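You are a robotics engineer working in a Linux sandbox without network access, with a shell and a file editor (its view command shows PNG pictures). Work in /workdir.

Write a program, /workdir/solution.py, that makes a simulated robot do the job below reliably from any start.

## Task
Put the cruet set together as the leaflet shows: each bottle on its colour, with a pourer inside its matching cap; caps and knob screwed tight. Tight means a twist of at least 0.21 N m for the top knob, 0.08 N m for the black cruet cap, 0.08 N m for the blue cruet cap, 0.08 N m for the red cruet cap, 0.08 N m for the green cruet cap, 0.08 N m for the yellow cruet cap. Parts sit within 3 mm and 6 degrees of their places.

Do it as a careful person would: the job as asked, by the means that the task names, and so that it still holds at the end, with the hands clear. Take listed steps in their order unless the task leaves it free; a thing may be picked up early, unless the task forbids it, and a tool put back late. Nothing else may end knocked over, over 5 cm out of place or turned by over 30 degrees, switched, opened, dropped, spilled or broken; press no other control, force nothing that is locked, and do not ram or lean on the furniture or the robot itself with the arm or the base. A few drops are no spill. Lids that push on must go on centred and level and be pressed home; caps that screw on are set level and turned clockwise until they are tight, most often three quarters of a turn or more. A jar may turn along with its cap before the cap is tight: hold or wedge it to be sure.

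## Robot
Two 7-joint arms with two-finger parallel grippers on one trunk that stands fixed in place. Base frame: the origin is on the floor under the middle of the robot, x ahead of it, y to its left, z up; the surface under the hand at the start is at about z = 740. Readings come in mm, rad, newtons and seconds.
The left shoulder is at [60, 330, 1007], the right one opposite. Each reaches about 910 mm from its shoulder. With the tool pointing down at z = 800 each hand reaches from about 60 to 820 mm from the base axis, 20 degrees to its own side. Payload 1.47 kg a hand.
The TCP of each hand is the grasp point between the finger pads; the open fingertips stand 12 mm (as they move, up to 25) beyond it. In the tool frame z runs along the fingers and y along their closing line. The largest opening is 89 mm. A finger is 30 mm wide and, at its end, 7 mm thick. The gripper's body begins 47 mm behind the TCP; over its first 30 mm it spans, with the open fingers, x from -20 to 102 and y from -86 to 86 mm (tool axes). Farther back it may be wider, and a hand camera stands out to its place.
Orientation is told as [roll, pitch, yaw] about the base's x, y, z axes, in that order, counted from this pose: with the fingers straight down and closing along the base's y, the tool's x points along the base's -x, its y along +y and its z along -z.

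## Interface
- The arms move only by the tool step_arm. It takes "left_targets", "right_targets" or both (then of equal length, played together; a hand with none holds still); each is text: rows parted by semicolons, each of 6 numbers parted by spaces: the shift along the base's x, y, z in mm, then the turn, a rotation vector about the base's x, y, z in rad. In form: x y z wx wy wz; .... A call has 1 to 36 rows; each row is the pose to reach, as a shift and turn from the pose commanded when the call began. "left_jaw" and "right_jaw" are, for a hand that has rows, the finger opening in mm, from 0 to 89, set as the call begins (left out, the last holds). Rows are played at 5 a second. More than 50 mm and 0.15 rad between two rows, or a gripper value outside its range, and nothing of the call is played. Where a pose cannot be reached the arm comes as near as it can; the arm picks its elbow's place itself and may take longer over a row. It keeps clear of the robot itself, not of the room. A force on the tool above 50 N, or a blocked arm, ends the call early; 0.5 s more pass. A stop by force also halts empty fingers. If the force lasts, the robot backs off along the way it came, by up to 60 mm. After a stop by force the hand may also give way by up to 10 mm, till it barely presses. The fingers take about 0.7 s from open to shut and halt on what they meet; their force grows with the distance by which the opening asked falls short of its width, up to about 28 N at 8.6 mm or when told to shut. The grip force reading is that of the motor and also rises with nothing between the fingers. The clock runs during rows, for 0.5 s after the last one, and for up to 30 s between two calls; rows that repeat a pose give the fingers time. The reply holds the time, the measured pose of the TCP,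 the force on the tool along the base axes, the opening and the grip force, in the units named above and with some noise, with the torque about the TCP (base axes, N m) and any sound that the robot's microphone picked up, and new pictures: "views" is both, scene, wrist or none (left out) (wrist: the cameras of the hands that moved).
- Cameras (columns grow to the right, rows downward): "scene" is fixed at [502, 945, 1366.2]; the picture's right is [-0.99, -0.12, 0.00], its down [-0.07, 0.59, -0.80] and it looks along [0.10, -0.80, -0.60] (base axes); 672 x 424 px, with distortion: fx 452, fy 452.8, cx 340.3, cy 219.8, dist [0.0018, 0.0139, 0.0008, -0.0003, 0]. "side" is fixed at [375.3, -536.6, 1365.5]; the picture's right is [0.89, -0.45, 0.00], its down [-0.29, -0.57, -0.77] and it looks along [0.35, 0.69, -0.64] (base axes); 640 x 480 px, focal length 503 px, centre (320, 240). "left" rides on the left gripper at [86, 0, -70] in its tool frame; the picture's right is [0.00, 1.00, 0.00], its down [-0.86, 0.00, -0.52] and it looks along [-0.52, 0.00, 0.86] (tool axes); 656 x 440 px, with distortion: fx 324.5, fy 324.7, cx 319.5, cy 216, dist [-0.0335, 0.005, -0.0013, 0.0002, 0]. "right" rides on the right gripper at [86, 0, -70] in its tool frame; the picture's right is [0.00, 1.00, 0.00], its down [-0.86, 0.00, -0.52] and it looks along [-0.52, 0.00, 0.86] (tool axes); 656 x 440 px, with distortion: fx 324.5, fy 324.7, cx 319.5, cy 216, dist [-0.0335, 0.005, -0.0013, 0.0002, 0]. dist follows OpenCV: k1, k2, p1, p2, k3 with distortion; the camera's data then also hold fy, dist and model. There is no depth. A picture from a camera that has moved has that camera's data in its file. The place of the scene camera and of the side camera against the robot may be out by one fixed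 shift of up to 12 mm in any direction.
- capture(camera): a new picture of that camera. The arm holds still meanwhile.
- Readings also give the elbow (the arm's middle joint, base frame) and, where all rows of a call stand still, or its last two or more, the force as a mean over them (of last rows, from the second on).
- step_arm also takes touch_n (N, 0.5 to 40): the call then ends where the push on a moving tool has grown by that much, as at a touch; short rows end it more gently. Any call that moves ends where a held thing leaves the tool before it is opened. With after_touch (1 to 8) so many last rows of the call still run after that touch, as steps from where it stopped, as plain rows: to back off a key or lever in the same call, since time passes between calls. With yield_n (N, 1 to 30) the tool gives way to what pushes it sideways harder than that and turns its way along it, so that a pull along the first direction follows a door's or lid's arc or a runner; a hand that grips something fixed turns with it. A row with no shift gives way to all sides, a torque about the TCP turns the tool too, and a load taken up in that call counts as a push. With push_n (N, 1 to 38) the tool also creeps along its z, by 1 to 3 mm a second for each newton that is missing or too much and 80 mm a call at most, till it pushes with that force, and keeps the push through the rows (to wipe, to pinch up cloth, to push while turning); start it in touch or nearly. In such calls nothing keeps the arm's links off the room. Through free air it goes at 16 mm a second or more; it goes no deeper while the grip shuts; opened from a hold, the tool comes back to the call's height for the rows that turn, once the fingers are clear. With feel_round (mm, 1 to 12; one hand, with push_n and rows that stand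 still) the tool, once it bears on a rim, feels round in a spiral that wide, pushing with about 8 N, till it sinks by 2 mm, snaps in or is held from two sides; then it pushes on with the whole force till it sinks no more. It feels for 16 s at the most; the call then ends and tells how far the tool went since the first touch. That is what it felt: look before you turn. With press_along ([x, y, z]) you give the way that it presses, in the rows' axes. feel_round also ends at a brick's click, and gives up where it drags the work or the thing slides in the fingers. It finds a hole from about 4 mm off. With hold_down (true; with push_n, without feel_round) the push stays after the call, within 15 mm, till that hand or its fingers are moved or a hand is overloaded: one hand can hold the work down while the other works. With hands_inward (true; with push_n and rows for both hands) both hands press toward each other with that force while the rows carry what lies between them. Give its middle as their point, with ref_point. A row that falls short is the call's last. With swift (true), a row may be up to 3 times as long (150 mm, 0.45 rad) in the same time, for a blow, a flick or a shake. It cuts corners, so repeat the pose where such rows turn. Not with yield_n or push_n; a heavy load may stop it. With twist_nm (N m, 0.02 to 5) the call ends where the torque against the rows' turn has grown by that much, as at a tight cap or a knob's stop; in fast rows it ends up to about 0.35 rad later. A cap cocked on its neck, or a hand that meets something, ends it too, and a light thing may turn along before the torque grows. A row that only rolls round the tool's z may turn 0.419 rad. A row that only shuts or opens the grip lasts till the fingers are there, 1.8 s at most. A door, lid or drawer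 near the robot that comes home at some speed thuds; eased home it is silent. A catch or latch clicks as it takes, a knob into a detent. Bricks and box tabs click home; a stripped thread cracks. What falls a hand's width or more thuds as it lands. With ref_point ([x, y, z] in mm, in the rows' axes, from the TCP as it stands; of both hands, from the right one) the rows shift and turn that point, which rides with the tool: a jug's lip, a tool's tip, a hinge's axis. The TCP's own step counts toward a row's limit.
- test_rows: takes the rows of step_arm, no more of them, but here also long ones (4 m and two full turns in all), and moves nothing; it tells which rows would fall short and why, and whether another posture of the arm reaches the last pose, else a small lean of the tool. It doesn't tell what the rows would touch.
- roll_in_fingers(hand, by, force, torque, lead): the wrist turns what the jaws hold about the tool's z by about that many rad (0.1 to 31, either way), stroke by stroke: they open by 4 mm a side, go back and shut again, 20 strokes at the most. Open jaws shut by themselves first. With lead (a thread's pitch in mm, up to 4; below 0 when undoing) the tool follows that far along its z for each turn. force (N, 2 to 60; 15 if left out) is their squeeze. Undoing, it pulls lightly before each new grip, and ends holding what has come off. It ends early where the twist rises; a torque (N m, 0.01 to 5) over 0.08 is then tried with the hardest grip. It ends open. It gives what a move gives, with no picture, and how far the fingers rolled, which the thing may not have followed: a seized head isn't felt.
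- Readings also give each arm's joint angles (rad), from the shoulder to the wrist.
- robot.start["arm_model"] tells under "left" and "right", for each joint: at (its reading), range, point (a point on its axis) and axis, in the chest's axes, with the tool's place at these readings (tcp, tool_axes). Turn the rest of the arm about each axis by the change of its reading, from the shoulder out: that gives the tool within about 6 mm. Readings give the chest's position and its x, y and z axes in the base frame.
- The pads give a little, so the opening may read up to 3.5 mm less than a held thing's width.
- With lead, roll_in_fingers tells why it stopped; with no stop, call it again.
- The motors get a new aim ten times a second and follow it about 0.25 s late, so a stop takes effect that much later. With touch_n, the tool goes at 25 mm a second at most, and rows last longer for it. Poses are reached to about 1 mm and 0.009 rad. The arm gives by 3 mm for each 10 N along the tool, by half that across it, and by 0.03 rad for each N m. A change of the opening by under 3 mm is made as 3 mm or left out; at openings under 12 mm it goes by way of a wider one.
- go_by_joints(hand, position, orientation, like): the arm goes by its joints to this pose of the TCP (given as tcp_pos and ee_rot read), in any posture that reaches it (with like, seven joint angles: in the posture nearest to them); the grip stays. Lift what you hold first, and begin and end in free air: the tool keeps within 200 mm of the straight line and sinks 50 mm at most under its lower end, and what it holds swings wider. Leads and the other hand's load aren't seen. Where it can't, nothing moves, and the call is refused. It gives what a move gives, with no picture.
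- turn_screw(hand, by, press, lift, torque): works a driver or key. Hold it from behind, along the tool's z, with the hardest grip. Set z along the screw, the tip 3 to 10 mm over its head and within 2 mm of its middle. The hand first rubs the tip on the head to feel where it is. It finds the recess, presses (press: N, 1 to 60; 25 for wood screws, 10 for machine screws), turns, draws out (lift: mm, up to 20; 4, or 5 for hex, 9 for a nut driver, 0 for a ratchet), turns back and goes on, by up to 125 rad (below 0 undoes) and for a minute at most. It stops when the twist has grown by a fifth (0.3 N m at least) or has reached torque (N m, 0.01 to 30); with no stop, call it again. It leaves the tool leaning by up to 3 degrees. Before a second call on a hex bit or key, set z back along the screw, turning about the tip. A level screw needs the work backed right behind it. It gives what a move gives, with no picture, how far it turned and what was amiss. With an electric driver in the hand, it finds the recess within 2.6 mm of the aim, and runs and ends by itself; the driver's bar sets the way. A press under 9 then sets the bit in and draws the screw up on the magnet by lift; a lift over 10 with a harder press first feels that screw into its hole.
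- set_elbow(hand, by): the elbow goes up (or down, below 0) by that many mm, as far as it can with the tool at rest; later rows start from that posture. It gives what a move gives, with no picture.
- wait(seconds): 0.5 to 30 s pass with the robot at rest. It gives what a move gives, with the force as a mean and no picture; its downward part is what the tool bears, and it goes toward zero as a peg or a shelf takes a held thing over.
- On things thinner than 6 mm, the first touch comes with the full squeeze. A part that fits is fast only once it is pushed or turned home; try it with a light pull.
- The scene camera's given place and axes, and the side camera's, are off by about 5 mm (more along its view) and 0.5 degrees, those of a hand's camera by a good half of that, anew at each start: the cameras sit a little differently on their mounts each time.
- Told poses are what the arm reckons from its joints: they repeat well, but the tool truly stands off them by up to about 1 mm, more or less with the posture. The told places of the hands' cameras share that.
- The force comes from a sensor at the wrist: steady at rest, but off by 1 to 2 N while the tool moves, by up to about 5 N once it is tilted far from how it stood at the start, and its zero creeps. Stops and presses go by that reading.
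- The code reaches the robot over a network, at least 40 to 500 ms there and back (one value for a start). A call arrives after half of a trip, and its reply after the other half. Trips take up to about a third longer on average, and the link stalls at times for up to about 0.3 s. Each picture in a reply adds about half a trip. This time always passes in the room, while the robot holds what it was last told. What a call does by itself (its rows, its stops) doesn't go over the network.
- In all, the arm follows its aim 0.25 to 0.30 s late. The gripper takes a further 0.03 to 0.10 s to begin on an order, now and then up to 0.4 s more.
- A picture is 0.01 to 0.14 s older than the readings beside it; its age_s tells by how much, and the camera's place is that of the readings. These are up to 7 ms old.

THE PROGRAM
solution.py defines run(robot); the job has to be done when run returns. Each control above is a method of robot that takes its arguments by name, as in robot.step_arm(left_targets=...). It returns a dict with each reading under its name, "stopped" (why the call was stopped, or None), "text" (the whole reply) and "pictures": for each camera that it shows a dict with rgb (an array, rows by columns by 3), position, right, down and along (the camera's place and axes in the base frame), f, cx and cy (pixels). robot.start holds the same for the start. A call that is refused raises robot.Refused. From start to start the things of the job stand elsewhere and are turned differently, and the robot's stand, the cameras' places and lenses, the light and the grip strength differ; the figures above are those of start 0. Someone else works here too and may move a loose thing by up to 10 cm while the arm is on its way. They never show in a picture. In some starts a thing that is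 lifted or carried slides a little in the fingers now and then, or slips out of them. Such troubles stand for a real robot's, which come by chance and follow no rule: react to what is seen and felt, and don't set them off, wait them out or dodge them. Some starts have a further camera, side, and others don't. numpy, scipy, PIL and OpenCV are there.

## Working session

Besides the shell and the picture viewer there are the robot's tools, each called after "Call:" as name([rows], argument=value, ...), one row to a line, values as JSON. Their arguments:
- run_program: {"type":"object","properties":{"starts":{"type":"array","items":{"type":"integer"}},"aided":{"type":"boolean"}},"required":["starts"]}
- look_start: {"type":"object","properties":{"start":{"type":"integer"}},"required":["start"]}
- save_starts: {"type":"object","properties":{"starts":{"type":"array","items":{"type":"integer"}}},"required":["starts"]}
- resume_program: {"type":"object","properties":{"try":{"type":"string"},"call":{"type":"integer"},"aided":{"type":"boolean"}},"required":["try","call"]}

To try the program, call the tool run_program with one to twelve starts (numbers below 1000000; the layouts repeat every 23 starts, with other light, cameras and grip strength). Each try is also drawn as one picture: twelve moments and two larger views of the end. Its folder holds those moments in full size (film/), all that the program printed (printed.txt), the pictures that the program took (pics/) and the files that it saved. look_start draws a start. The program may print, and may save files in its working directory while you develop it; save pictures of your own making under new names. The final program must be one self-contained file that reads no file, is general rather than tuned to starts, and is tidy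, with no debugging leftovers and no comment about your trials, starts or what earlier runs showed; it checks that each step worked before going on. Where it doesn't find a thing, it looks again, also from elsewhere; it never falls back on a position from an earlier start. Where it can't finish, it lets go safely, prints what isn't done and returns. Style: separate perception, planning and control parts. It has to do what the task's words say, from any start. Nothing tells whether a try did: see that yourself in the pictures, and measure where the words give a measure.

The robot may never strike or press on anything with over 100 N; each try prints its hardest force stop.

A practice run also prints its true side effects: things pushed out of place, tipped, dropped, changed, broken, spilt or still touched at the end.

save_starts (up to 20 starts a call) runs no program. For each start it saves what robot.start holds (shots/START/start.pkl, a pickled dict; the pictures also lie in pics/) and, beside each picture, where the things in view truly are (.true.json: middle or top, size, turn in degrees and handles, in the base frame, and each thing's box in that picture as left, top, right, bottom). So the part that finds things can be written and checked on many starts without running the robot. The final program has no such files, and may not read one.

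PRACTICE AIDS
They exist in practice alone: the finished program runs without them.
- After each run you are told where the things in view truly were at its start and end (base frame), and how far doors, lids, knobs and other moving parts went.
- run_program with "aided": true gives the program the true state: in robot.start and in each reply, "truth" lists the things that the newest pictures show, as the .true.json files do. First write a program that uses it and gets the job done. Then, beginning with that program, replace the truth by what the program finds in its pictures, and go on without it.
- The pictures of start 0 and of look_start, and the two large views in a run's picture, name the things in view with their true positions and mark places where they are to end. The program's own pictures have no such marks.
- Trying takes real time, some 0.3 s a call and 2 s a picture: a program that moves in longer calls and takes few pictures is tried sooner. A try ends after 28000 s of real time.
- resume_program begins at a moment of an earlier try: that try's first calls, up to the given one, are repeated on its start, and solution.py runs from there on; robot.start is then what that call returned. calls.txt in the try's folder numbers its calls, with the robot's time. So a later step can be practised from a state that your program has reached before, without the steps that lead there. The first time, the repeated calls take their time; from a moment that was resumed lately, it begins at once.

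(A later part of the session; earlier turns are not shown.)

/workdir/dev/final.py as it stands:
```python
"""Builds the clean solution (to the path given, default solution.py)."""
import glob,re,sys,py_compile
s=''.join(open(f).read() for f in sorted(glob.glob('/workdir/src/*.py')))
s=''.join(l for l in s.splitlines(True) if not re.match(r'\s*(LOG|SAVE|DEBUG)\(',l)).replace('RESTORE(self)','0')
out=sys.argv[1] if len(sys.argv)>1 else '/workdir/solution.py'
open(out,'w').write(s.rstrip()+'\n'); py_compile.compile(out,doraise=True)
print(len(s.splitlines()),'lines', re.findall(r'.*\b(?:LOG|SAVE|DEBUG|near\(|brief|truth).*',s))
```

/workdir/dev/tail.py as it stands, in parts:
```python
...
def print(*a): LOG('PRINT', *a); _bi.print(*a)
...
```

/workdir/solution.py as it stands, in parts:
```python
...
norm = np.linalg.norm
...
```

Call:
run_program(starts=[290998,762752,346730,505341,462035,347199,301708,756304,939523,292857])

```text
start 290998: the program ran to its end; ended at 2443 s after 1203 calls; force stops 0; side effects: none; picture: runs/054_start290998/film.png
truly, at the start (base frame, mm): cruet stand middle [593.0, 252.0, 815.0], turned -93.0 degrees; short sleeve middle [455.0, 640.0, 758.0], turned -13.0 degrees; long sleeve middle [534.0, 625.0, 773.0], turned 49.0 degrees; ring guard middle [667.0, 568.0, 760.0], turned 180.0 degrees; black banded cruet middle [665.0, 5.0, 798.0], turned -90.0 degrees; pourer middle [805.0, -2.0, 750.0], turned -69.0 degrees; blue banded cruet middle [542.0, 76.0, 798.0], turned 77.0 degrees; pourer middle [434.0, -30.0, 750.0], turned 146.0 degrees; red banded cruet middle [739.0, 191.0, 788.0], turned -148.0 degrees; pourer middle [636.0, -48.0, 763.0], turned -34.0 degrees; green banded cruet middle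 [565.0, 5.0, 798.0], turned -90.0 degrees; pourer middle [722.0, -19.0, 763.0], turned -59.0 degrees; yellow banded cruet middle [624.0, 108.0, 798.0], turned -58.0 degrees; pourer middle [710.0, -67.0, 763.0], turned 92.0 degrees; top knob middle [510.0, 425.0, 763.0], turned 90.0 degrees; black cruet cap middle [441.0, -134.0, 755.0], turned 96.0 degrees
truly, at the end (base frame, mm): cruet stand middle [412.0, 242.0, 815.0], turned -66.0 degrees; short sleeve middle [412.0, 242.0, 774.0], turned -35.0 degrees; long sleeve middle [412.0, 242.0, 845.0], turned -45.0 degrees; ring guard middle [415.0, 247.0, 802.0], turned 149.0 degrees; black banded cruet middle [360.0, 219.0, 804.0], turned -107.0 degrees; pourer middle [360.0, 219.0, 855.0], turned 146.0 degrees; blue banded cruet middle [418.0, 185.0, 804.0], turned -7.0 degrees; pourer middle [373.0, 286.0, 855.0], turned 122.0 degrees; red banded cruet middle [469.0, 229.0, 804.0], turned -125.0 degrees; pourer middle [418.0, 185.0, 855.0], turned -121.0 degrees; green banded cruet middle [442.0, 292.0, 804.0], turned -63.0 degrees; pourer middle [469.0, 229.0, 855.0], turned -21.0 degrees; yellow banded cruet middle [373.0, 286.0, 804.0], turned -88.0 degrees; pourer middle [442.0, 292.0, 855.0], turned 108.0 degrees; top knob middle [412.0, 242.0, 891.0], turned 84.0 degrees; black cruet cap middle [360.0, 219.0, 857.0], turned 119.0 degrees
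Setback on trying to fit the pourer: the left hand shut to 0 mm instead of 11 mm
The cruet set is assembled.

start 762752: the program ran to its end; ended at 2298 s after 1123 calls; force stops 0; side effects: none; picture: runs/054_start762752/film.png
truly, at the start (base frame, mm): cruet stand middle [591.0, 204.0, 815.0], turned -91.0 degrees; short sleeve middle [563.0, 588.0, 749.0], turned -1.0 degrees; long sleeve middle [529.0, 570.0, 773.0], turned 149.0 degrees; ring guard middle [667.0, 409.0, 760.0], turned -6.0 degrees; black banded cruet middle [713.0, -63.0, 798.0], turned -23.0 degrees; pourer middle [696.0, -8.0, 763.0], turned -139.0 degrees; blue banded cruet middle [515.0, 30.0, 798.0], turned -90.0 degrees; pourer middle [517.0, -53.0, 763.0], turned 90.0 degrees; red banded cruet middle [726.0, 95.0, 788.0], turned -91.0 degrees; pourer middle [609.0, -196.0, 763.0], turned -4.0 degrees; green banded cruet middle [568.0, -55.0, 798.0], turned 108.0 degrees; pourer middle [675.0, -120.0, 763.0], turned -90.0 degrees; yellow banded cruet middle [649.0, 66.0, 798.0], turned -1.0 degrees; pourer middle [623.0, -73.0, 763.0], turned 85.0 degrees; top knob middle [533.0, 372.0, 763.0], turned -172.0 degrees; black cruet cap middle [555.0, -183.0, 766.0], turned 90.0 degrees
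truly, at the end (base frame, mm): cruet stand middle [402.0, 214.0, 815.0], turned -67.0 degrees; short sleeve middle [402.0, 214.0, 774.0], turned 111.0 degrees; long sleeve middle [402.0, 215.0, 845.0], turned 109.0 degrees; ring guard middle [403.0, 209.0, 802.0], turned 5.0 degrees; black banded cruet middle [348.0, 192.0, 804.0], turned 34.0 degrees; pourer middle [433.0, 264.0, 855.0], turned -121.0 degrees; blue banded cruet middle [407.0, 156.0, 804.0], turned -123.0 degrees; pourer middle [406.0, 156.0, 855.0], turned 64.0 degrees; red banded cruet middle [457.0, 201.0, 804.0], turned -74.0 degrees; pourer middle [364.0, 259.0, 855.0], turned 31.0 degrees; green banded cruet middle [433.0, 264.0, 804.0], turned 102.0 degrees; pourer middle [348.0, 192.0, 855.0], turned -42.0 degrees; yellow banded cruet middle [364.0, 258.0, 804.0], turned -21.0 degrees; pourer middle [457.0, 201.0, 855.0], turned 118.0 degrees; top knob middle [402.0, 214.0, 891.0], turned 175.0 degrees; black cruet cap middle [348.0, 192.0, 857.0], turned 154.0 degrees
The cruet set is assembled.

start 346730: the program ran to its end; ended at 2206 s after 1059 calls; force stops 0; side effects: none; picture: runs/054_start346730/film.png
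truly, at the start (base frame, mm): cruet stand middle [608.0, 260.0, 815.0], turned -5.0 degrees; short sleeve middle [505.0, 508.0, 768.0], turned -41.0 degrees; long sleeve middle [569.0, 635.0, 773.0], turned -96.0 degrees; ring guard middle [635.0, 493.0, 760.0], turned 90.0 degrees; black banded cruet middle [665.0, 5.0, 798.0], turned -90.0 degrees; pourer middle [617.0, 19.0, 763.0], turned -128.0 degrees; blue banded cruet middle [553.0, 99.0, 798.0], turned -156.0 degrees; pourer middle [487.0, 31.0, 763.0], turned 155.0 degrees; red banded cruet middle [701.0, 101.0, 798.0], turned -54.0 degrees; pourer middle [723.0, 30.0, 763.0], turned -27.0 degrees; green banded cruet middle [565.0, 5.0, 798.0], turned -90.0 degrees; pourer middle [573.0, -76.0, 763.0], turned -26.0 degrees; yellow banded cruet middle [629.0, 105.0, 798.0], turned 174.0 degrees; pourer middle [761.0, 36.0, 763.0], turned -2.0 degrees; top knob middle [510.0, 425.0, 763.0], turned 90.0 degrees; black cruet cap middle [519.0, -100.0, 766.0], turned -172.0 degrees
truly, at the end (base frame, mm): cruet stand middle [400.0, 253.0, 815.0], turned 5.0 degrees; short sleeve middle [401.0, 253.0, 774.0], turned -81.0 degrees; long sleeve middle [401.0, 252.0, 845.0], turned -118.0 degrees; ring guard middle [406.0, 252.0, 802.0], turned 77.0 degrees; black banded cruet middle [407.0, 194.0, 804.0], turned -154.0 degrees; pourer middle [430.0, 304.0, 855.0], turned -92.0 degrees; blue banded cruet middle [458.0, 239.0, 804.0], turned -141.0 degrees; pourer middle [458.0, 239.0, 855.0], turned 171.0 degrees; red banded cruet middle [430.0, 304.0, 804.0], turned -20.0 degrees; pourer middle [349.0, 229.0, 855.0], turned -1.0 degrees; green banded cruet middle [362.0, 295.0, 804.0], turned -107.0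 degrees; pourer middle [362.0, 295.0, 855.0], turned -33.0 degrees; yellow banded cruet middle [349.0, 229.0, 804.0], turned 176.0 degrees; pourer middle [406.0, 194.0, 855.0], turned -76.0 degrees; top knob middle [400.0, 253.0, 891.0], turned 57.0 degrees; black cruet cap middle [407.0, 194.0, 857.0], turned 152.0 degrees
The cruet set is assembled.

start 505341: the program ran to its end; ended at 2887 s after 1458 calls; force stops 0; side effects: none; picture: runs/054_start505341/film.png
truly, at the start (base frame, mm): cruet stand middle [585.0, 100.0, 815.0], turned -90.0 degrees; short sleeve middle [502.0, 482.0, 749.0], turned -173.0 degrees; long sleeve middle [475.0, 478.0, 773.0], turned -176.0 degrees; ring guard middle [648.0, 307.0, 760.0], turned 92.0 degrees; black banded cruet middle [665.0, -145.0, 798.0], turned -90.0 degrees; pourer middle [633.0, -231.0, 763.0], turned 58.0 degrees; blue banded cruet middle [515.0, -70.0, 798.0], turned -90.0 degrees; pourer middle [531.0, -245.0, 763.0], turned -100.0 degrees; red banded cruet middle [733.0, 34.0, 760.0], turned -5.0 degrees; pourer middle [557.0, -288.0, 763.0], turned 143.0 degrees; green banded cruet middle [591.0, -161.0, 798.0], turned -120.0 degrees; pourer middle [634.0, -297.0, 763.0], turned 6.0 degrees; yellow banded cruet middle [615.0, -70.0, 798.0], turned -90.0 degrees; pourer middle [716.0, -192.0, 763.0], turned 104.0 degrees; top knob middle [510.0, 275.0, 763.0], turned 90.0 degrees; black cruet cap middle [481.0, -133.0, 766.0], turned 77.0 degrees
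truly, at the end (base frame, mm): cruet stand middle [422.0, 98.0, 815.0], turned -67.0 degrees; short sleeve middle [422.0, 98.0, 774.0], turned -171.0 degrees; long sleeve middle [422.0, 98.0, 845.0], turned -170.0 degrees; ring guard middle [428.0, 97.0, 802.0], turned 77.0 degrees; black banded cruet middle [370.0, 75.0, 804.0], turned -85.0 degrees; pourer middle [452.0, 148.0, 855.0], turned 138.0 degrees; blue banded cruet middle [428.0, 41.0, 804.0], turned -97.0 degrees; red banded cruet middle [479.0, 85.0, 804.0], turned -77.0 degrees; green banded cruet middle [452.0, 148.0, 804.0], turned -23.0 degrees; yellow banded cruet middle [385.0, 142.0, 804.0], turned -50.0 degrees; pourer middle [385.0, 142.0, 855.0], turned 121.0 degrees; top knob middle [422.0, 98.0, 891.0], turned 79.0 degrees; black cruet cap middle [370.0, 75.0, 857.0], turned 56.0 degrees; blue cruet cap middle [428.0, 41.0, 857.0], turned 29.0 degrees; red cruet cap middle [479.0, 85.0, 857.0], turned -133.0 degrees; green cruet cap middle [452.0, 148.0, 857.0], turned -13.0 degrees
Setback on trying to fit the short sleeve: the long sleeve slipped
Setback on trying to fit the pourer: the pourer slipped
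The cruet set is assembled.

start 462035: the program ran to its end; ended at 2446 s after 1192 calls; force stops 0; side effects: none; picture: runs/054_start462035/film.png
truly, at the start (base frame, mm): cruet stand middle [707.0, 108.0, 815.0], turned 170.0 degrees; short sleeve middle [675.0, 455.0, 768.0], turned 112.0 degrees; long sleeve middle [576.0, 440.0, 783.0], turned 74.0 degrees; ring guard middle [699.0, 345.0, 760.0], turned -90.0 degrees; black banded cruet middle [715.0, -145.0, 798.0], turned -90.0 degrees; pourer middle [811.0, -237.0, 763.0], turned 19.0 degrees; blue banded cruet middle [601.0, -63.0, 798.0], turned -145.0 degrees; pourer middle [704.0, -237.0, 763.0], turned 149.0 degrees; red banded cruet middle [753.0, -53.0, 798.0], turned 89.0 degrees; pourer middle [665.0, -220.0, 763.0], turned -90.0 degrees; green banded cruet middle [530.0, -287.0, 798.0], turned -21.0 degrees; pourer middle [658.0, -152.0, 763.0], turned 39.0 degrees; yellow banded cruet middle [665.0, -70.0, 798.0], turned -90.0 degrees; pourer middle [538.0, -175.0, 763.0], turned -144.0 degrees; top knob middle [560.0, 275.0, 763.0], turned 90.0 degrees; black cruet cap middle [754.0, -231.0, 766.0], turned 83.0 degrees
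truly, at the end (base frame, mm): cruet stand middle [426.0, 97.0, 815.0], turned -139.0 degrees; short sleeve middle [426.0, 97.0, 774.0], turned 138.0 degrees; long sleeve middle [426.0, 97.0, 845.0], turned 114.0 degrees; ring guard middle [421.0, 94.0, 802.0], turned -67.0 degrees; black banded cruet middle [386.0, 140.0, 804.0], turned -78.0 degrees; pourer middle [386.0, 140.0, 855.0], turned 57.0 degrees; blue banded cruet middle [372.0, 73.0, 804.0], turned -114.0 degrees; pourer middle [455.0, 148.0, 855.0], turned -141.0 degrees; red banded cruet middle [433.0, 39.0, 804.0], turned -170.0 degrees; pourer middle [482.0, 84.0, 855.0], turned -8.0 degrees; green banded cruet middle [483.0, 84.0, 804.0], turned 77.0 degrees; yellow banded cruet middle [455.0, 148.0, 804.0], turned -36.0 degrees; pourer middle [372.0, 72.0, 855.0], turned -105.0 degrees; top knob middle [426.0, 97.0, 891.0], turned 111.0 degrees; black cruet cap middle [386.0, 140.0, 857.0], turned 109.0 degrees; blue cruet cap middle [372.0, 73.0, 857.0], turned -38.0 degrees
The cruet set is assembled.

start 347199: the program ran to its end; ended at 2984 s after 1348 calls; force stops 0; side effects: none; picture: runs/054_start347199/film.png
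truly, at the start (base frame, mm): cruet stand middle [515.0, 312.0, 815.0], turned 96.0 degrees; short sleeve middle [557.0, 486.0, 768.0], turned 88.0 degrees; long sleeve middle [426.0, 583.0, 749.0], turned -89.0 degrees; ring guard middle [623.0, 638.0, 760.0], turned 90.0 degrees; black banded cruet middle [687.0, 47.0, 798.0], turned 105.0 degrees; pourer middle [623.0, 90.0, 763.0], turned 136.0 degrees; blue banded cruet middle [515.0, 130.0, 798.0], turned -90.0 degrees; pourer middle [798.0, 37.0, 750.0], turned 106.0 degrees; red banded cruet middle [747.0, 348.0, 788.0], turned -121.0 degrees; pourer middle [499.0, -46.0, 763.0], turned 41.0 degrees; green banded cruet middle [559.0, 20.0, 798.0], turned 28.0 degrees; pourer middle [517.0, 77.0, 763.0], turned 121.0 degrees; yellow banded cruet middle [622.0, 161.0, 798.0], turned 135.0 degrees; pourer middle [573.0, 92.0, 763.0], turned -5.0 degrees; top knob middle [655.0, 464.0, 763.0], turned 175.0 degrees; black cruet cap middle [784.0, -107.0, 755.0], turned 90.0 degrees
truly, at the end (base frame, mm): cruet stand middle [419.0, 322.0, 815.0], turned 149.0 degrees; short sleeve middle [420.0, 323.0, 774.0], turned 114.0 degrees; long sleeve middle [419.0, 323.0, 845.0], turned 101.0 degrees; ring guard middle [425.0, 322.0, 802.0], turned 77.0 degrees; black banded cruet middle [450.0, 373.0, 804.0], turned -167.0 degrees; blue banded cruet middle [381.0, 367.0, 804.0], turned 26.0 degrees; pourer middle [450.0, 373.0, 855.0], turned 74.0 degrees; red banded cruet middle [365.0, 300.0, 804.0], turned -76.0 degrees; pourer middle [424.0, 265.0, 855.0], turned 135.0 degrees; green banded cruet middle [425.0, 266.0, 804.0], turned 118.0 degrees; yellow banded cruet middle [477.0, 309.0, 804.0], turned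 143.0 degrees; top knob middle [419.0, 322.0, 891.0], turned -163.0 degrees; black cruet cap middle [450.0, 373.0, 857.0], turned 35.0 degrees; blue cruet cap middle [381.0, 367.0, 857.0], turned -152.0 degrees; red cruet cap middle [365.0, 300.0, 857.0], turned -73.0 degrees; green cruet cap middle [425.0, 266.0, 857.0], turned 88.0 degrees
Setback on trying to make ready for the short sleeve: the stand slipped
Setback on trying to fit the pourer: there is no room for the hand
Setback on trying to fit the blue cap: the left hand shut to 0 mm instead of 31 mm
The cruet set is assembled.

start 301708: the program ran to its end; ended at 2375 s after 1184 calls; force stops 0; side effects: none; picture: runs/054_start301708/film.png
truly, at the start (base frame, mm): cruet stand middle [585.0, 150.0, 815.0], turned -90.0 degrees; short sleeve middle [535.0, 370.0, 768.0], turned -142.0 degrees; long sleeve middle [472.0, 387.0, 783.0], turned -22.0 degrees; ring guard middle [629.0, 495.0, 760.0], turned -169.0 degrees; black banded cruet middle [654.0, -95.0, 798.0], turned -124.0 degrees; pourer middle [639.0, -147.0, 763.0], turned 176.0 degrees; blue banded cruet middle [549.0, 11.0, 798.0], turned 42.0 degrees; pourer middle [555.0, -170.0, 763.0], turned -90.0 degrees; red banded cruet middle [729.0, 157.0, 788.0], turned -27.0 degrees; pourer middle [492.0, -56.0, 763.0], turned -166.0 degrees; green banded cruet middle [538.0, -111.0, 798.0], turned 64.0 degrees; pourer middle [795.0, -221.0, 750.0], turned 81.0 degrees; yellow banded cruet middle [650.0, -20.0, 798.0], turned 66.0 degrees; pourer middle [694.0, -172.0, 763.0], turned 126.0 degrees; top knob middle [510.0, 325.0, 763.0], turned 90.0 degrees; black cruet cap middle [757.0, -118.0, 766.0], turned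 104.0 degrees
truly, at the end (base frame, mm): cruet stand middle [403.0, 152.0, 815.0], turned -67.0 degrees; short sleeve middle [403.0, 152.0, 774.0], turned -142.0 degrees; long sleeve middle [403.0, 152.0, 845.0], turned 32.0 degrees; ring guard middle [406.0, 156.0, 802.0], turned 149.0 degrees; black banded cruet middle [351.0, 129.0, 804.0], turned -69.0 degrees; pourer middle [433.0, 203.0, 855.0], turned -119.0 degrees; blue banded cruet middle [408.0, 94.0, 804.0], turned -3.0 degrees; red banded cruet middle [460.0, 138.0, 804.0], turned -22.0 degrees; pourer middle [408.0, 94.0, 855.0], turned 162.0 degrees; green banded cruet middle [433.0, 202.0, 804.0], turned 104.0 degrees; pourer middle [350.0, 129.0, 855.0], turned 99.0 degrees; yellow banded cruet middle [365.0, 195.0, 804.0], turned 92.0 degrees; top knob middle [403.0, 152.0, 891.0], turned 91.0 degrees; black cruet cap middle [351.0, 129.0, 857.0], turned 169.0 degrees; blue cruet cap middle [408.0, 94.0, 857.0], turned -165.0 degrees; red cruet cap middle [460.0, 138.0, 857.0], turned 127.0 degrees
The cruet set is assembled.

start 756304: the program ran to its end; ended at 2313 s after 1111 calls; force stops 0; side effects: none; picture: runs/054_start756304/film.png
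truly, at the start (base frame, mm): cruet stand middle [508.0, 154.0, 815.0], turned -176.0 degrees; short sleeve middle [474.0, 450.0, 768.0], turned 133.0 degrees; long sleeve middle [486.0, 522.0, 773.0], turned -16.0 degrees; ring guard middle [673.0, 391.0, 760.0], turned 155.0 degrees; black banded cruet middle [665.0, -95.0, 798.0], turned -90.0 degrees; pourer middle [470.0, -186.0, 763.0], turned 81.0 degrees; blue banded cruet middle [515.0, -20.0, 798.0], turned -90.0 degrees; pourer middle [731.0, -76.0, 763.0], turned -38.0 degrees; red banded cruet middle [664.0, -26.0, 798.0], turned 3.0 degrees; pourer middle [723.0, -129.0, 763.0], turned 11.0 degrees; green banded cruet middle [571.0, -56.0, 798.0], turned -4.0 degrees; pourer middle [629.0, -144.0, 763.0], turned 1.0 degrees; yellow banded cruet middle [582.0, 7.0, 798.0], turned 18.0 degrees; pourer middle [509.0, -92.0, 763.0], turned 53.0 degrees; top knob middle [510.0, 325.0, 763.0], turned 90.0 degrees; black cruet cap middle [674.0, -253.0, 766.0], turned -176.0 degrees
truly, at the end (base frame, mm): cruet stand middle [424.0, 150.0, 815.0], turned -139.0 degrees; short sleeve middle [424.0, 151.0, 774.0], turned 103.0 degrees; long sleeve middle [424.0, 150.0, 845.0], turned -1.0 degrees; ring guard middle [426.0, 155.0, 802.0], turned 149.0 degrees; black banded cruet middle [387.0, 193.0, 804.0], turned -59.0 degrees; pourer middle [428.0, 93.0, 855.0], turned 76.0 degrees; blue banded cruet middle [371.0, 128.0, 804.0], turned -60.0 degrees; pourer middle [454.0, 202.0, 855.0], turned 36.0 degrees; red banded cruet middle [429.0, 93.0, 804.0], turned 10.0 degrees; green banded cruet middle [482.0, 137.0, 804.0], turned 45.0 degrees; yellow banded cruet middle [454.0, 201.0, 804.0], turned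 59.0 degrees; pourer middle [371.0, 128.0, 855.0], turned 93.0 degrees; top knob middle [424.0, 150.0, 891.0], turned 98.0 degrees; black cruet cap middle [387.0, 193.0, 857.0], turned -90.0 degrees; blue cruet cap middle [371.0, 128.0, 857.0], turned -81.0 degrees; red cruet cap middle [429.0, 93.0, 857.0], turned 118.0 degrees
The cruet set is assembled.

start 939523: the program ran to its end; ended at 2523 s after 1162 calls; force stops 0; side effects: none; picture: runs/054_start939523/film.png
truly, at the start (base frame, mm): cruet stand middle [493.0, 154.0, 815.0], turned 6.0 degrees; short sleeve middle [555.0, 444.0, 768.0], turned -177.0 degrees; long sleeve middle [497.0, 501.0, 783.0], turned -177.0 degrees; ring guard middle [673.0, 457.0, 760.0], turned -92.0 degrees; black banded cruet middle [705.0, -110.0, 798.0], turned -73.0 degrees; pourer middle [624.0, -87.0, 763.0], turned -147.0 degrees; blue banded cruet middle [548.0, -22.0, 798.0], turned 97.0 degrees; pourer middle [555.0, -170.0, 763.0], turned -90.0 degrees; red banded cruet middle [624.0, 86.0, 761.0], turned 0.0 degrees; pourer middle [472.0, -131.0, 763.0], turned -84.0 degrees; green banded cruet middle [475.0, -54.0, 798.0], turned 162.0 degrees; pourer middle [624.0, -137.0, 763.0], turned -25.0 degrees; yellow banded cruet middle [615.0, -20.0, 798.0], turned -90.0 degrees; pourer middle [604.0, -190.0, 763.0], turned 145.0 degrees; top knob middle [510.0, 325.0, 763.0], turned 90.0 degrees; black cruet cap middle [651.0, -185.0, 766.0], turned 167.0 degrees
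truly, at the end (base frame, mm): cruet stand middle [421.0, 138.0, 815.0], turned 77.0 degrees; short sleeve middle [422.0, 139.0, 774.0], turned -139.0 degrees; long sleeve middle [422.0, 139.0, 845.0], turned -128.0 degrees; ring guard middle [416.0, 136.0, 802.0], turned -68.0 degrees; black banded cruet middle [479.0, 125.0, 804.0], turned -4.0 degrees; blue banded cruet middle [452.0, 189.0, 804.0], turned 176.0 degrees; pourer middle [369.0, 116.0, 855.0], turned -6.0 degrees; red banded cruet middle [383.0, 182.0, 804.0], turned 177.0 degrees; green banded cruet middle [369.0, 116.0, 804.0], turned -141.0 degrees; pourer middle [426.0, 82.0, 855.0], turned 97.0 degrees; yellow banded cruet middle [427.0, 81.0, 804.0], turned -4.0 degrees; pourer middle [479.0, 125.0, 855.0], turned -142.0 degrees; top knob middle [421.0, 138.0, 891.0], turned 118.0 degrees; black cruet cap middle [479.0, 125.0, 857.0], turned -106.0 degrees; blue cruet cap middle [452.0, 189.0, 857.0], turned -106.0 degrees; red cruet cap middle [383.0, 182.0, 857.0], turned 13.0 degrees
The cruet set is assembled.

start 292857: the program ran to its end; ended at 2451 s after 1154 calls; force stops 0; side effects: none; picture: runs/054_start292857/film.png
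truly, at the start (base frame, mm): cruet stand middle [551.0, 109.0, 815.0], turned -5.0 degrees; short sleeve middle [622.0, 454.0, 768.0], turned 83.0 degrees; long sleeve middle [604.0, 492.0, 773.0], turned 25.0 degrees; ring guard middle [699.0, 345.0, 760.0], turned -90.0 degrees; black banded cruet middle [684.0, -135.0, 798.0], turned -178.0 degrees; pourer middle [506.0, -159.0, 753.0], turned -121.0 degrees; blue banded cruet middle [565.0, -70.0, 798.0], turned -90.0 degrees; pourer middle [754.0, -127.0, 763.0], turned 111.0 degrees; red banded cruet middle [717.0, -52.0, 798.0], turned -109.0 degrees; pourer middle [647.0, -198.0, 763.0], turned -32.0 degrees; green banded cruet middle [615.0, -145.0, 798.0], turned -90.0 degrees; pourer middle [704.0, -226.0, 763.0], turned 165.0 degrees; yellow banded cruet middle [632.0, -73.0, 798.0], turned -114.0 degrees; pourer middle [528.0, -296.0, 763.0], turned 37.0 degrees; top knob middle [560.0, 275.0, 763.0], turned 90.0 degrees; black cruet cap middle [799.0, -153.0, 766.0], turned -10.0 degrees
truly, at the end (base frame, mm): cruet stand middle [428.0, 100.0, 815.0], turned 77.0 degrees; short sleeve middle [428.0, 100.0, 774.0], turned 139.0 degrees; long sleeve middle [429.0, 100.0, 845.0], turned 73.0 degrees; ring guard middle [423.0, 98.0, 802.0], turned -67.0 degrees; black banded cruet middle [486.0, 88.0, 804.0], turned -90.0 degrees; pourer middle [457.0, 150.0, 855.0], turned -41.0 degrees; blue banded cruet middle [458.0, 150.0, 804.0], turned -20.0 degrees; pourer middle [435.0, 42.0, 855.0], turned 148.0 degrees; red banded cruet middle [389.0, 144.0, 804.0], turned 15.0 degrees; pourer middle [376.0, 76.0, 855.0], turned 68.0 degrees; green banded cruet middle [376.0, 76.0, 804.0], turned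 20.0 degrees; pourer middle [486.0, 88.0, 855.0], turned -103.0 degrees; yellow banded cruet middle [435.0, 42.0, 804.0], turned -91.0 degrees; pourer middle [389.0, 144.0, 855.0], turned -169.0 degrees; top knob middle [428.0, 100.0, 891.0], turned 145.0 degrees; black cruet cap middle [486.0, 88.0, 857.0], turned 95.0 degrees
The cruet set is assembled.
```

```bash
cd /workdir && python3 - <<'E'
import glob, numpy as np
from PIL import Image, ImageDraw
# stand x,y,turn ; blue, red, green, yellow, black
D={290998:((412,242,-66),(418,185),(469,229),(442,292),(373,286),(360,219)),
762752:((402,214,-67),(407,156),(457,201),(433,264),(364,258),(348,192)),
346730:((400,253,5),(458,239),(430,304),(362,295),(349,229),(407,194)),
505341:((422,98,-67),(428,41),(479,85),(452,148),(385,142),(370,75)),
462035:((426,97,-139),(372,73),(433,39),(483,84),(455,148),(386,140)),
347199:((419,322,149),(381,367),(365,300),(425,266),(477,309),(450,373)),
301708:((403,152,-67),(408,94),(460,138),(433,202),(365,195),(351,129)),
756304:((424,150,-139),(371,128),(429,93),(482,137),(454,201),(387,193)),
939523:((421,138,77),(452,189),(383,182),(369,116),(427,81),(479,125)),
292857:((428,100,77),(458,150),(389,144),(376,76),(435,42),(486,88))}
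for k,(s,*b) in D.items():
    a=np.radians(s[2]-18+72*np.arange(5)); print(k,np.linalg.norm(np.array(b)-s[:2]-58*np.c_[np.cos(a),np.sin(a)],axis=1).round(1))
dirs=sorted(glob.glob('runs/054_*'))
W,H=480,300
im=Image.new('RGB',(4*W,3*H))
for i,d in enumerate(dirs):
    b=Image.open(sorted(glob.glob(d+'/film/*.png'))[-1]).convert('RGB')
    a=np.array(b).astype(int); m=(a[...,1]>a[...,0]+25)&(a[...,1]>a[...,2]+25)
    y=(a[...,0]>a[...,2]+60)&(a[...,1]>a[...,2]+50)&(abs(a[...,0]-a[...,1])<35)
    from scipy import ndimage as N
    s=np.minimum(N.gaussian_filter(m*1.,18),N.gaussian_filter(y*1.,18)); r,c=np.unravel_index(s.argmax(),s.shape)
    b=b.crop((c-120,r-60,c+120,r+90)).resize((W,H),Image.LANCZOS); im.paste(b,((i%4)*W,(i//4)*H))
    ImageDraw.Draw(im).text(((i%4)*W+4,(i//4)*H+4),d.split('/')[-1],fill=(255,255,0))
im.save('tmp/ends054.png')
E
md5sum solution.py runs/054_start290998/solution.py; python3 dev/unused.py 2>&1 | tail -3; grep -nE "open\(|truth|LOG|pickle" solution.py
```

```text
290998 [0.7 1.  1.  0.9 1.1]
762752 [0.2 1.5 1.2 0.2 0.9]
346730 [1.8 1.3 1.8 2.7 2.3]
505341 [1.2 0.5 0.3 1.1 1.4]
462035 [1.5 2.  0.5 1.6 2.1]
347199 [1.2 0.9 2.  1.5 1.7]
301708 [0.2 1.1 0.3 0.8 1.4]
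756304 [0.8 0.8 1.5 1.3 1.3]
939523 [1.7 0.2 1.5 1.2 1.5]
292857 [0.3 1.  1.9 2.  1.8]
3e38077d671f37ff280caf74335c3269  solution.py
3e38077d671f37ff280caf74335c3269  runs/054_start290998/solution.py
Counter({110: 82, 120: 12})
[]
['__init__', '__init__', '__init__', '__init__', 'guards', 'upright_bottles', 'painted_parts', '__init__', 'elbow', '__init__', 'read', '__init__']
```

View /workdir/tmp/ends054.png

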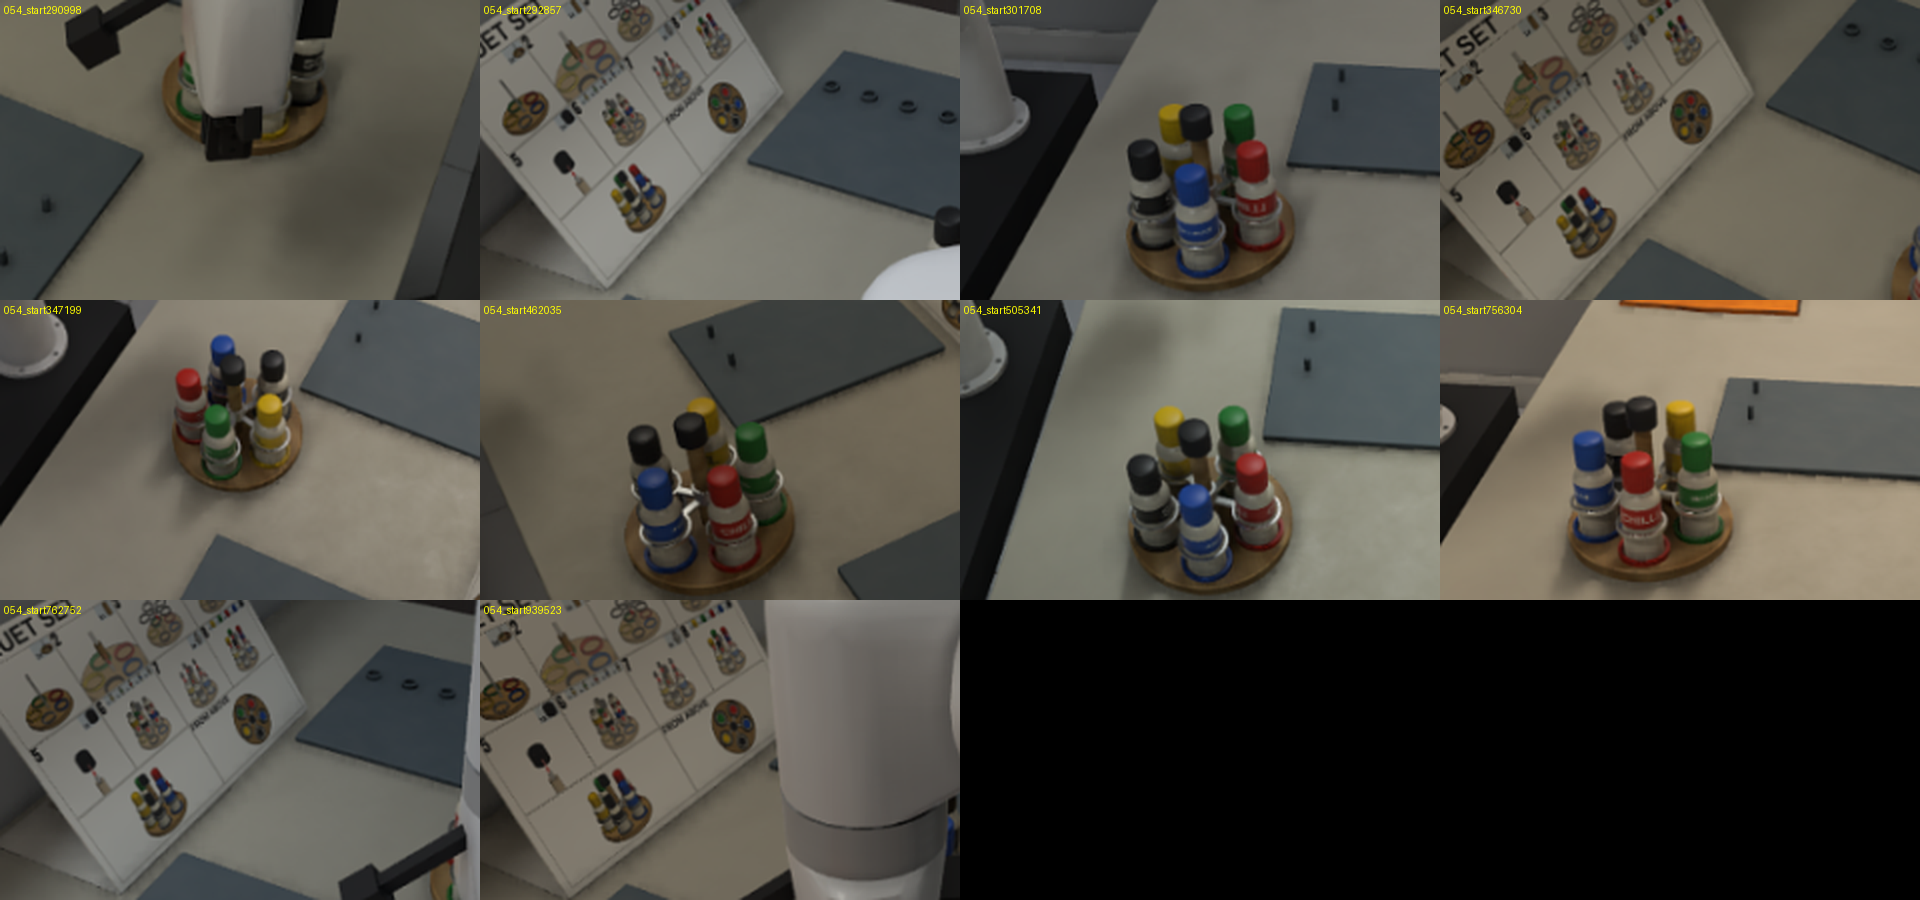

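```bash
cd /workdir && python3 - <<'E'
import glob
from PIL import Image, ImageDraw
W,H=492,330
im=Image.new('RGB',(3*W,2*H))
for i,s in enumerate((290998,292857,346730,762752,939523)):
    ps=sorted(glob.glob(f'runs/054_start{s}/pics/*left*.png'),key=lambda p:int(p.split('/')[-1].split('_')[0]))
    im.paste(Image.open(ps[-2]).convert('RGB').resize((W,H)),((i%3)*W,(i//3)*H))
    ImageDraw.Draw(im).text(((i%3)*W+4,(i//3)*H+4),f'{s} '+ps[-2].split('/')[-1],fill=(255,255,0))
im.save('tmp/ends054b.png')
E
```

```text
(no output)
```

View /workdir/tmp/ends054b.png

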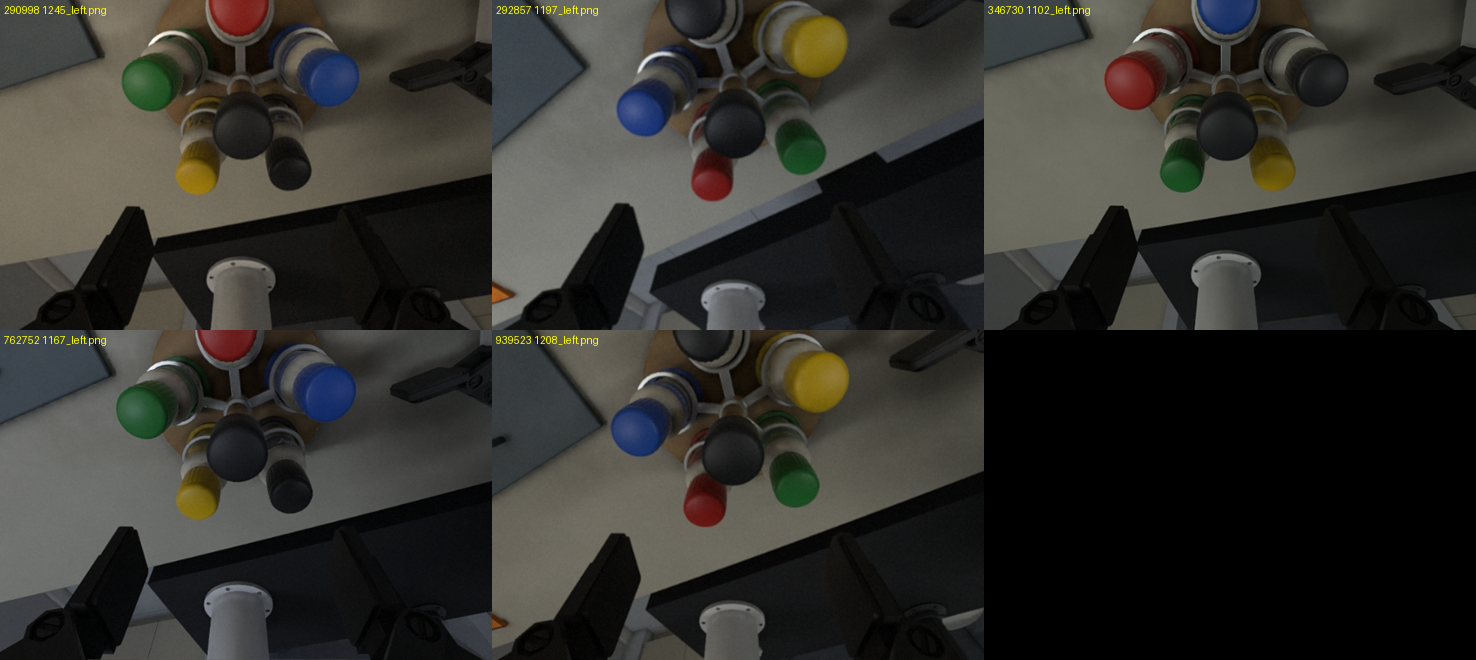

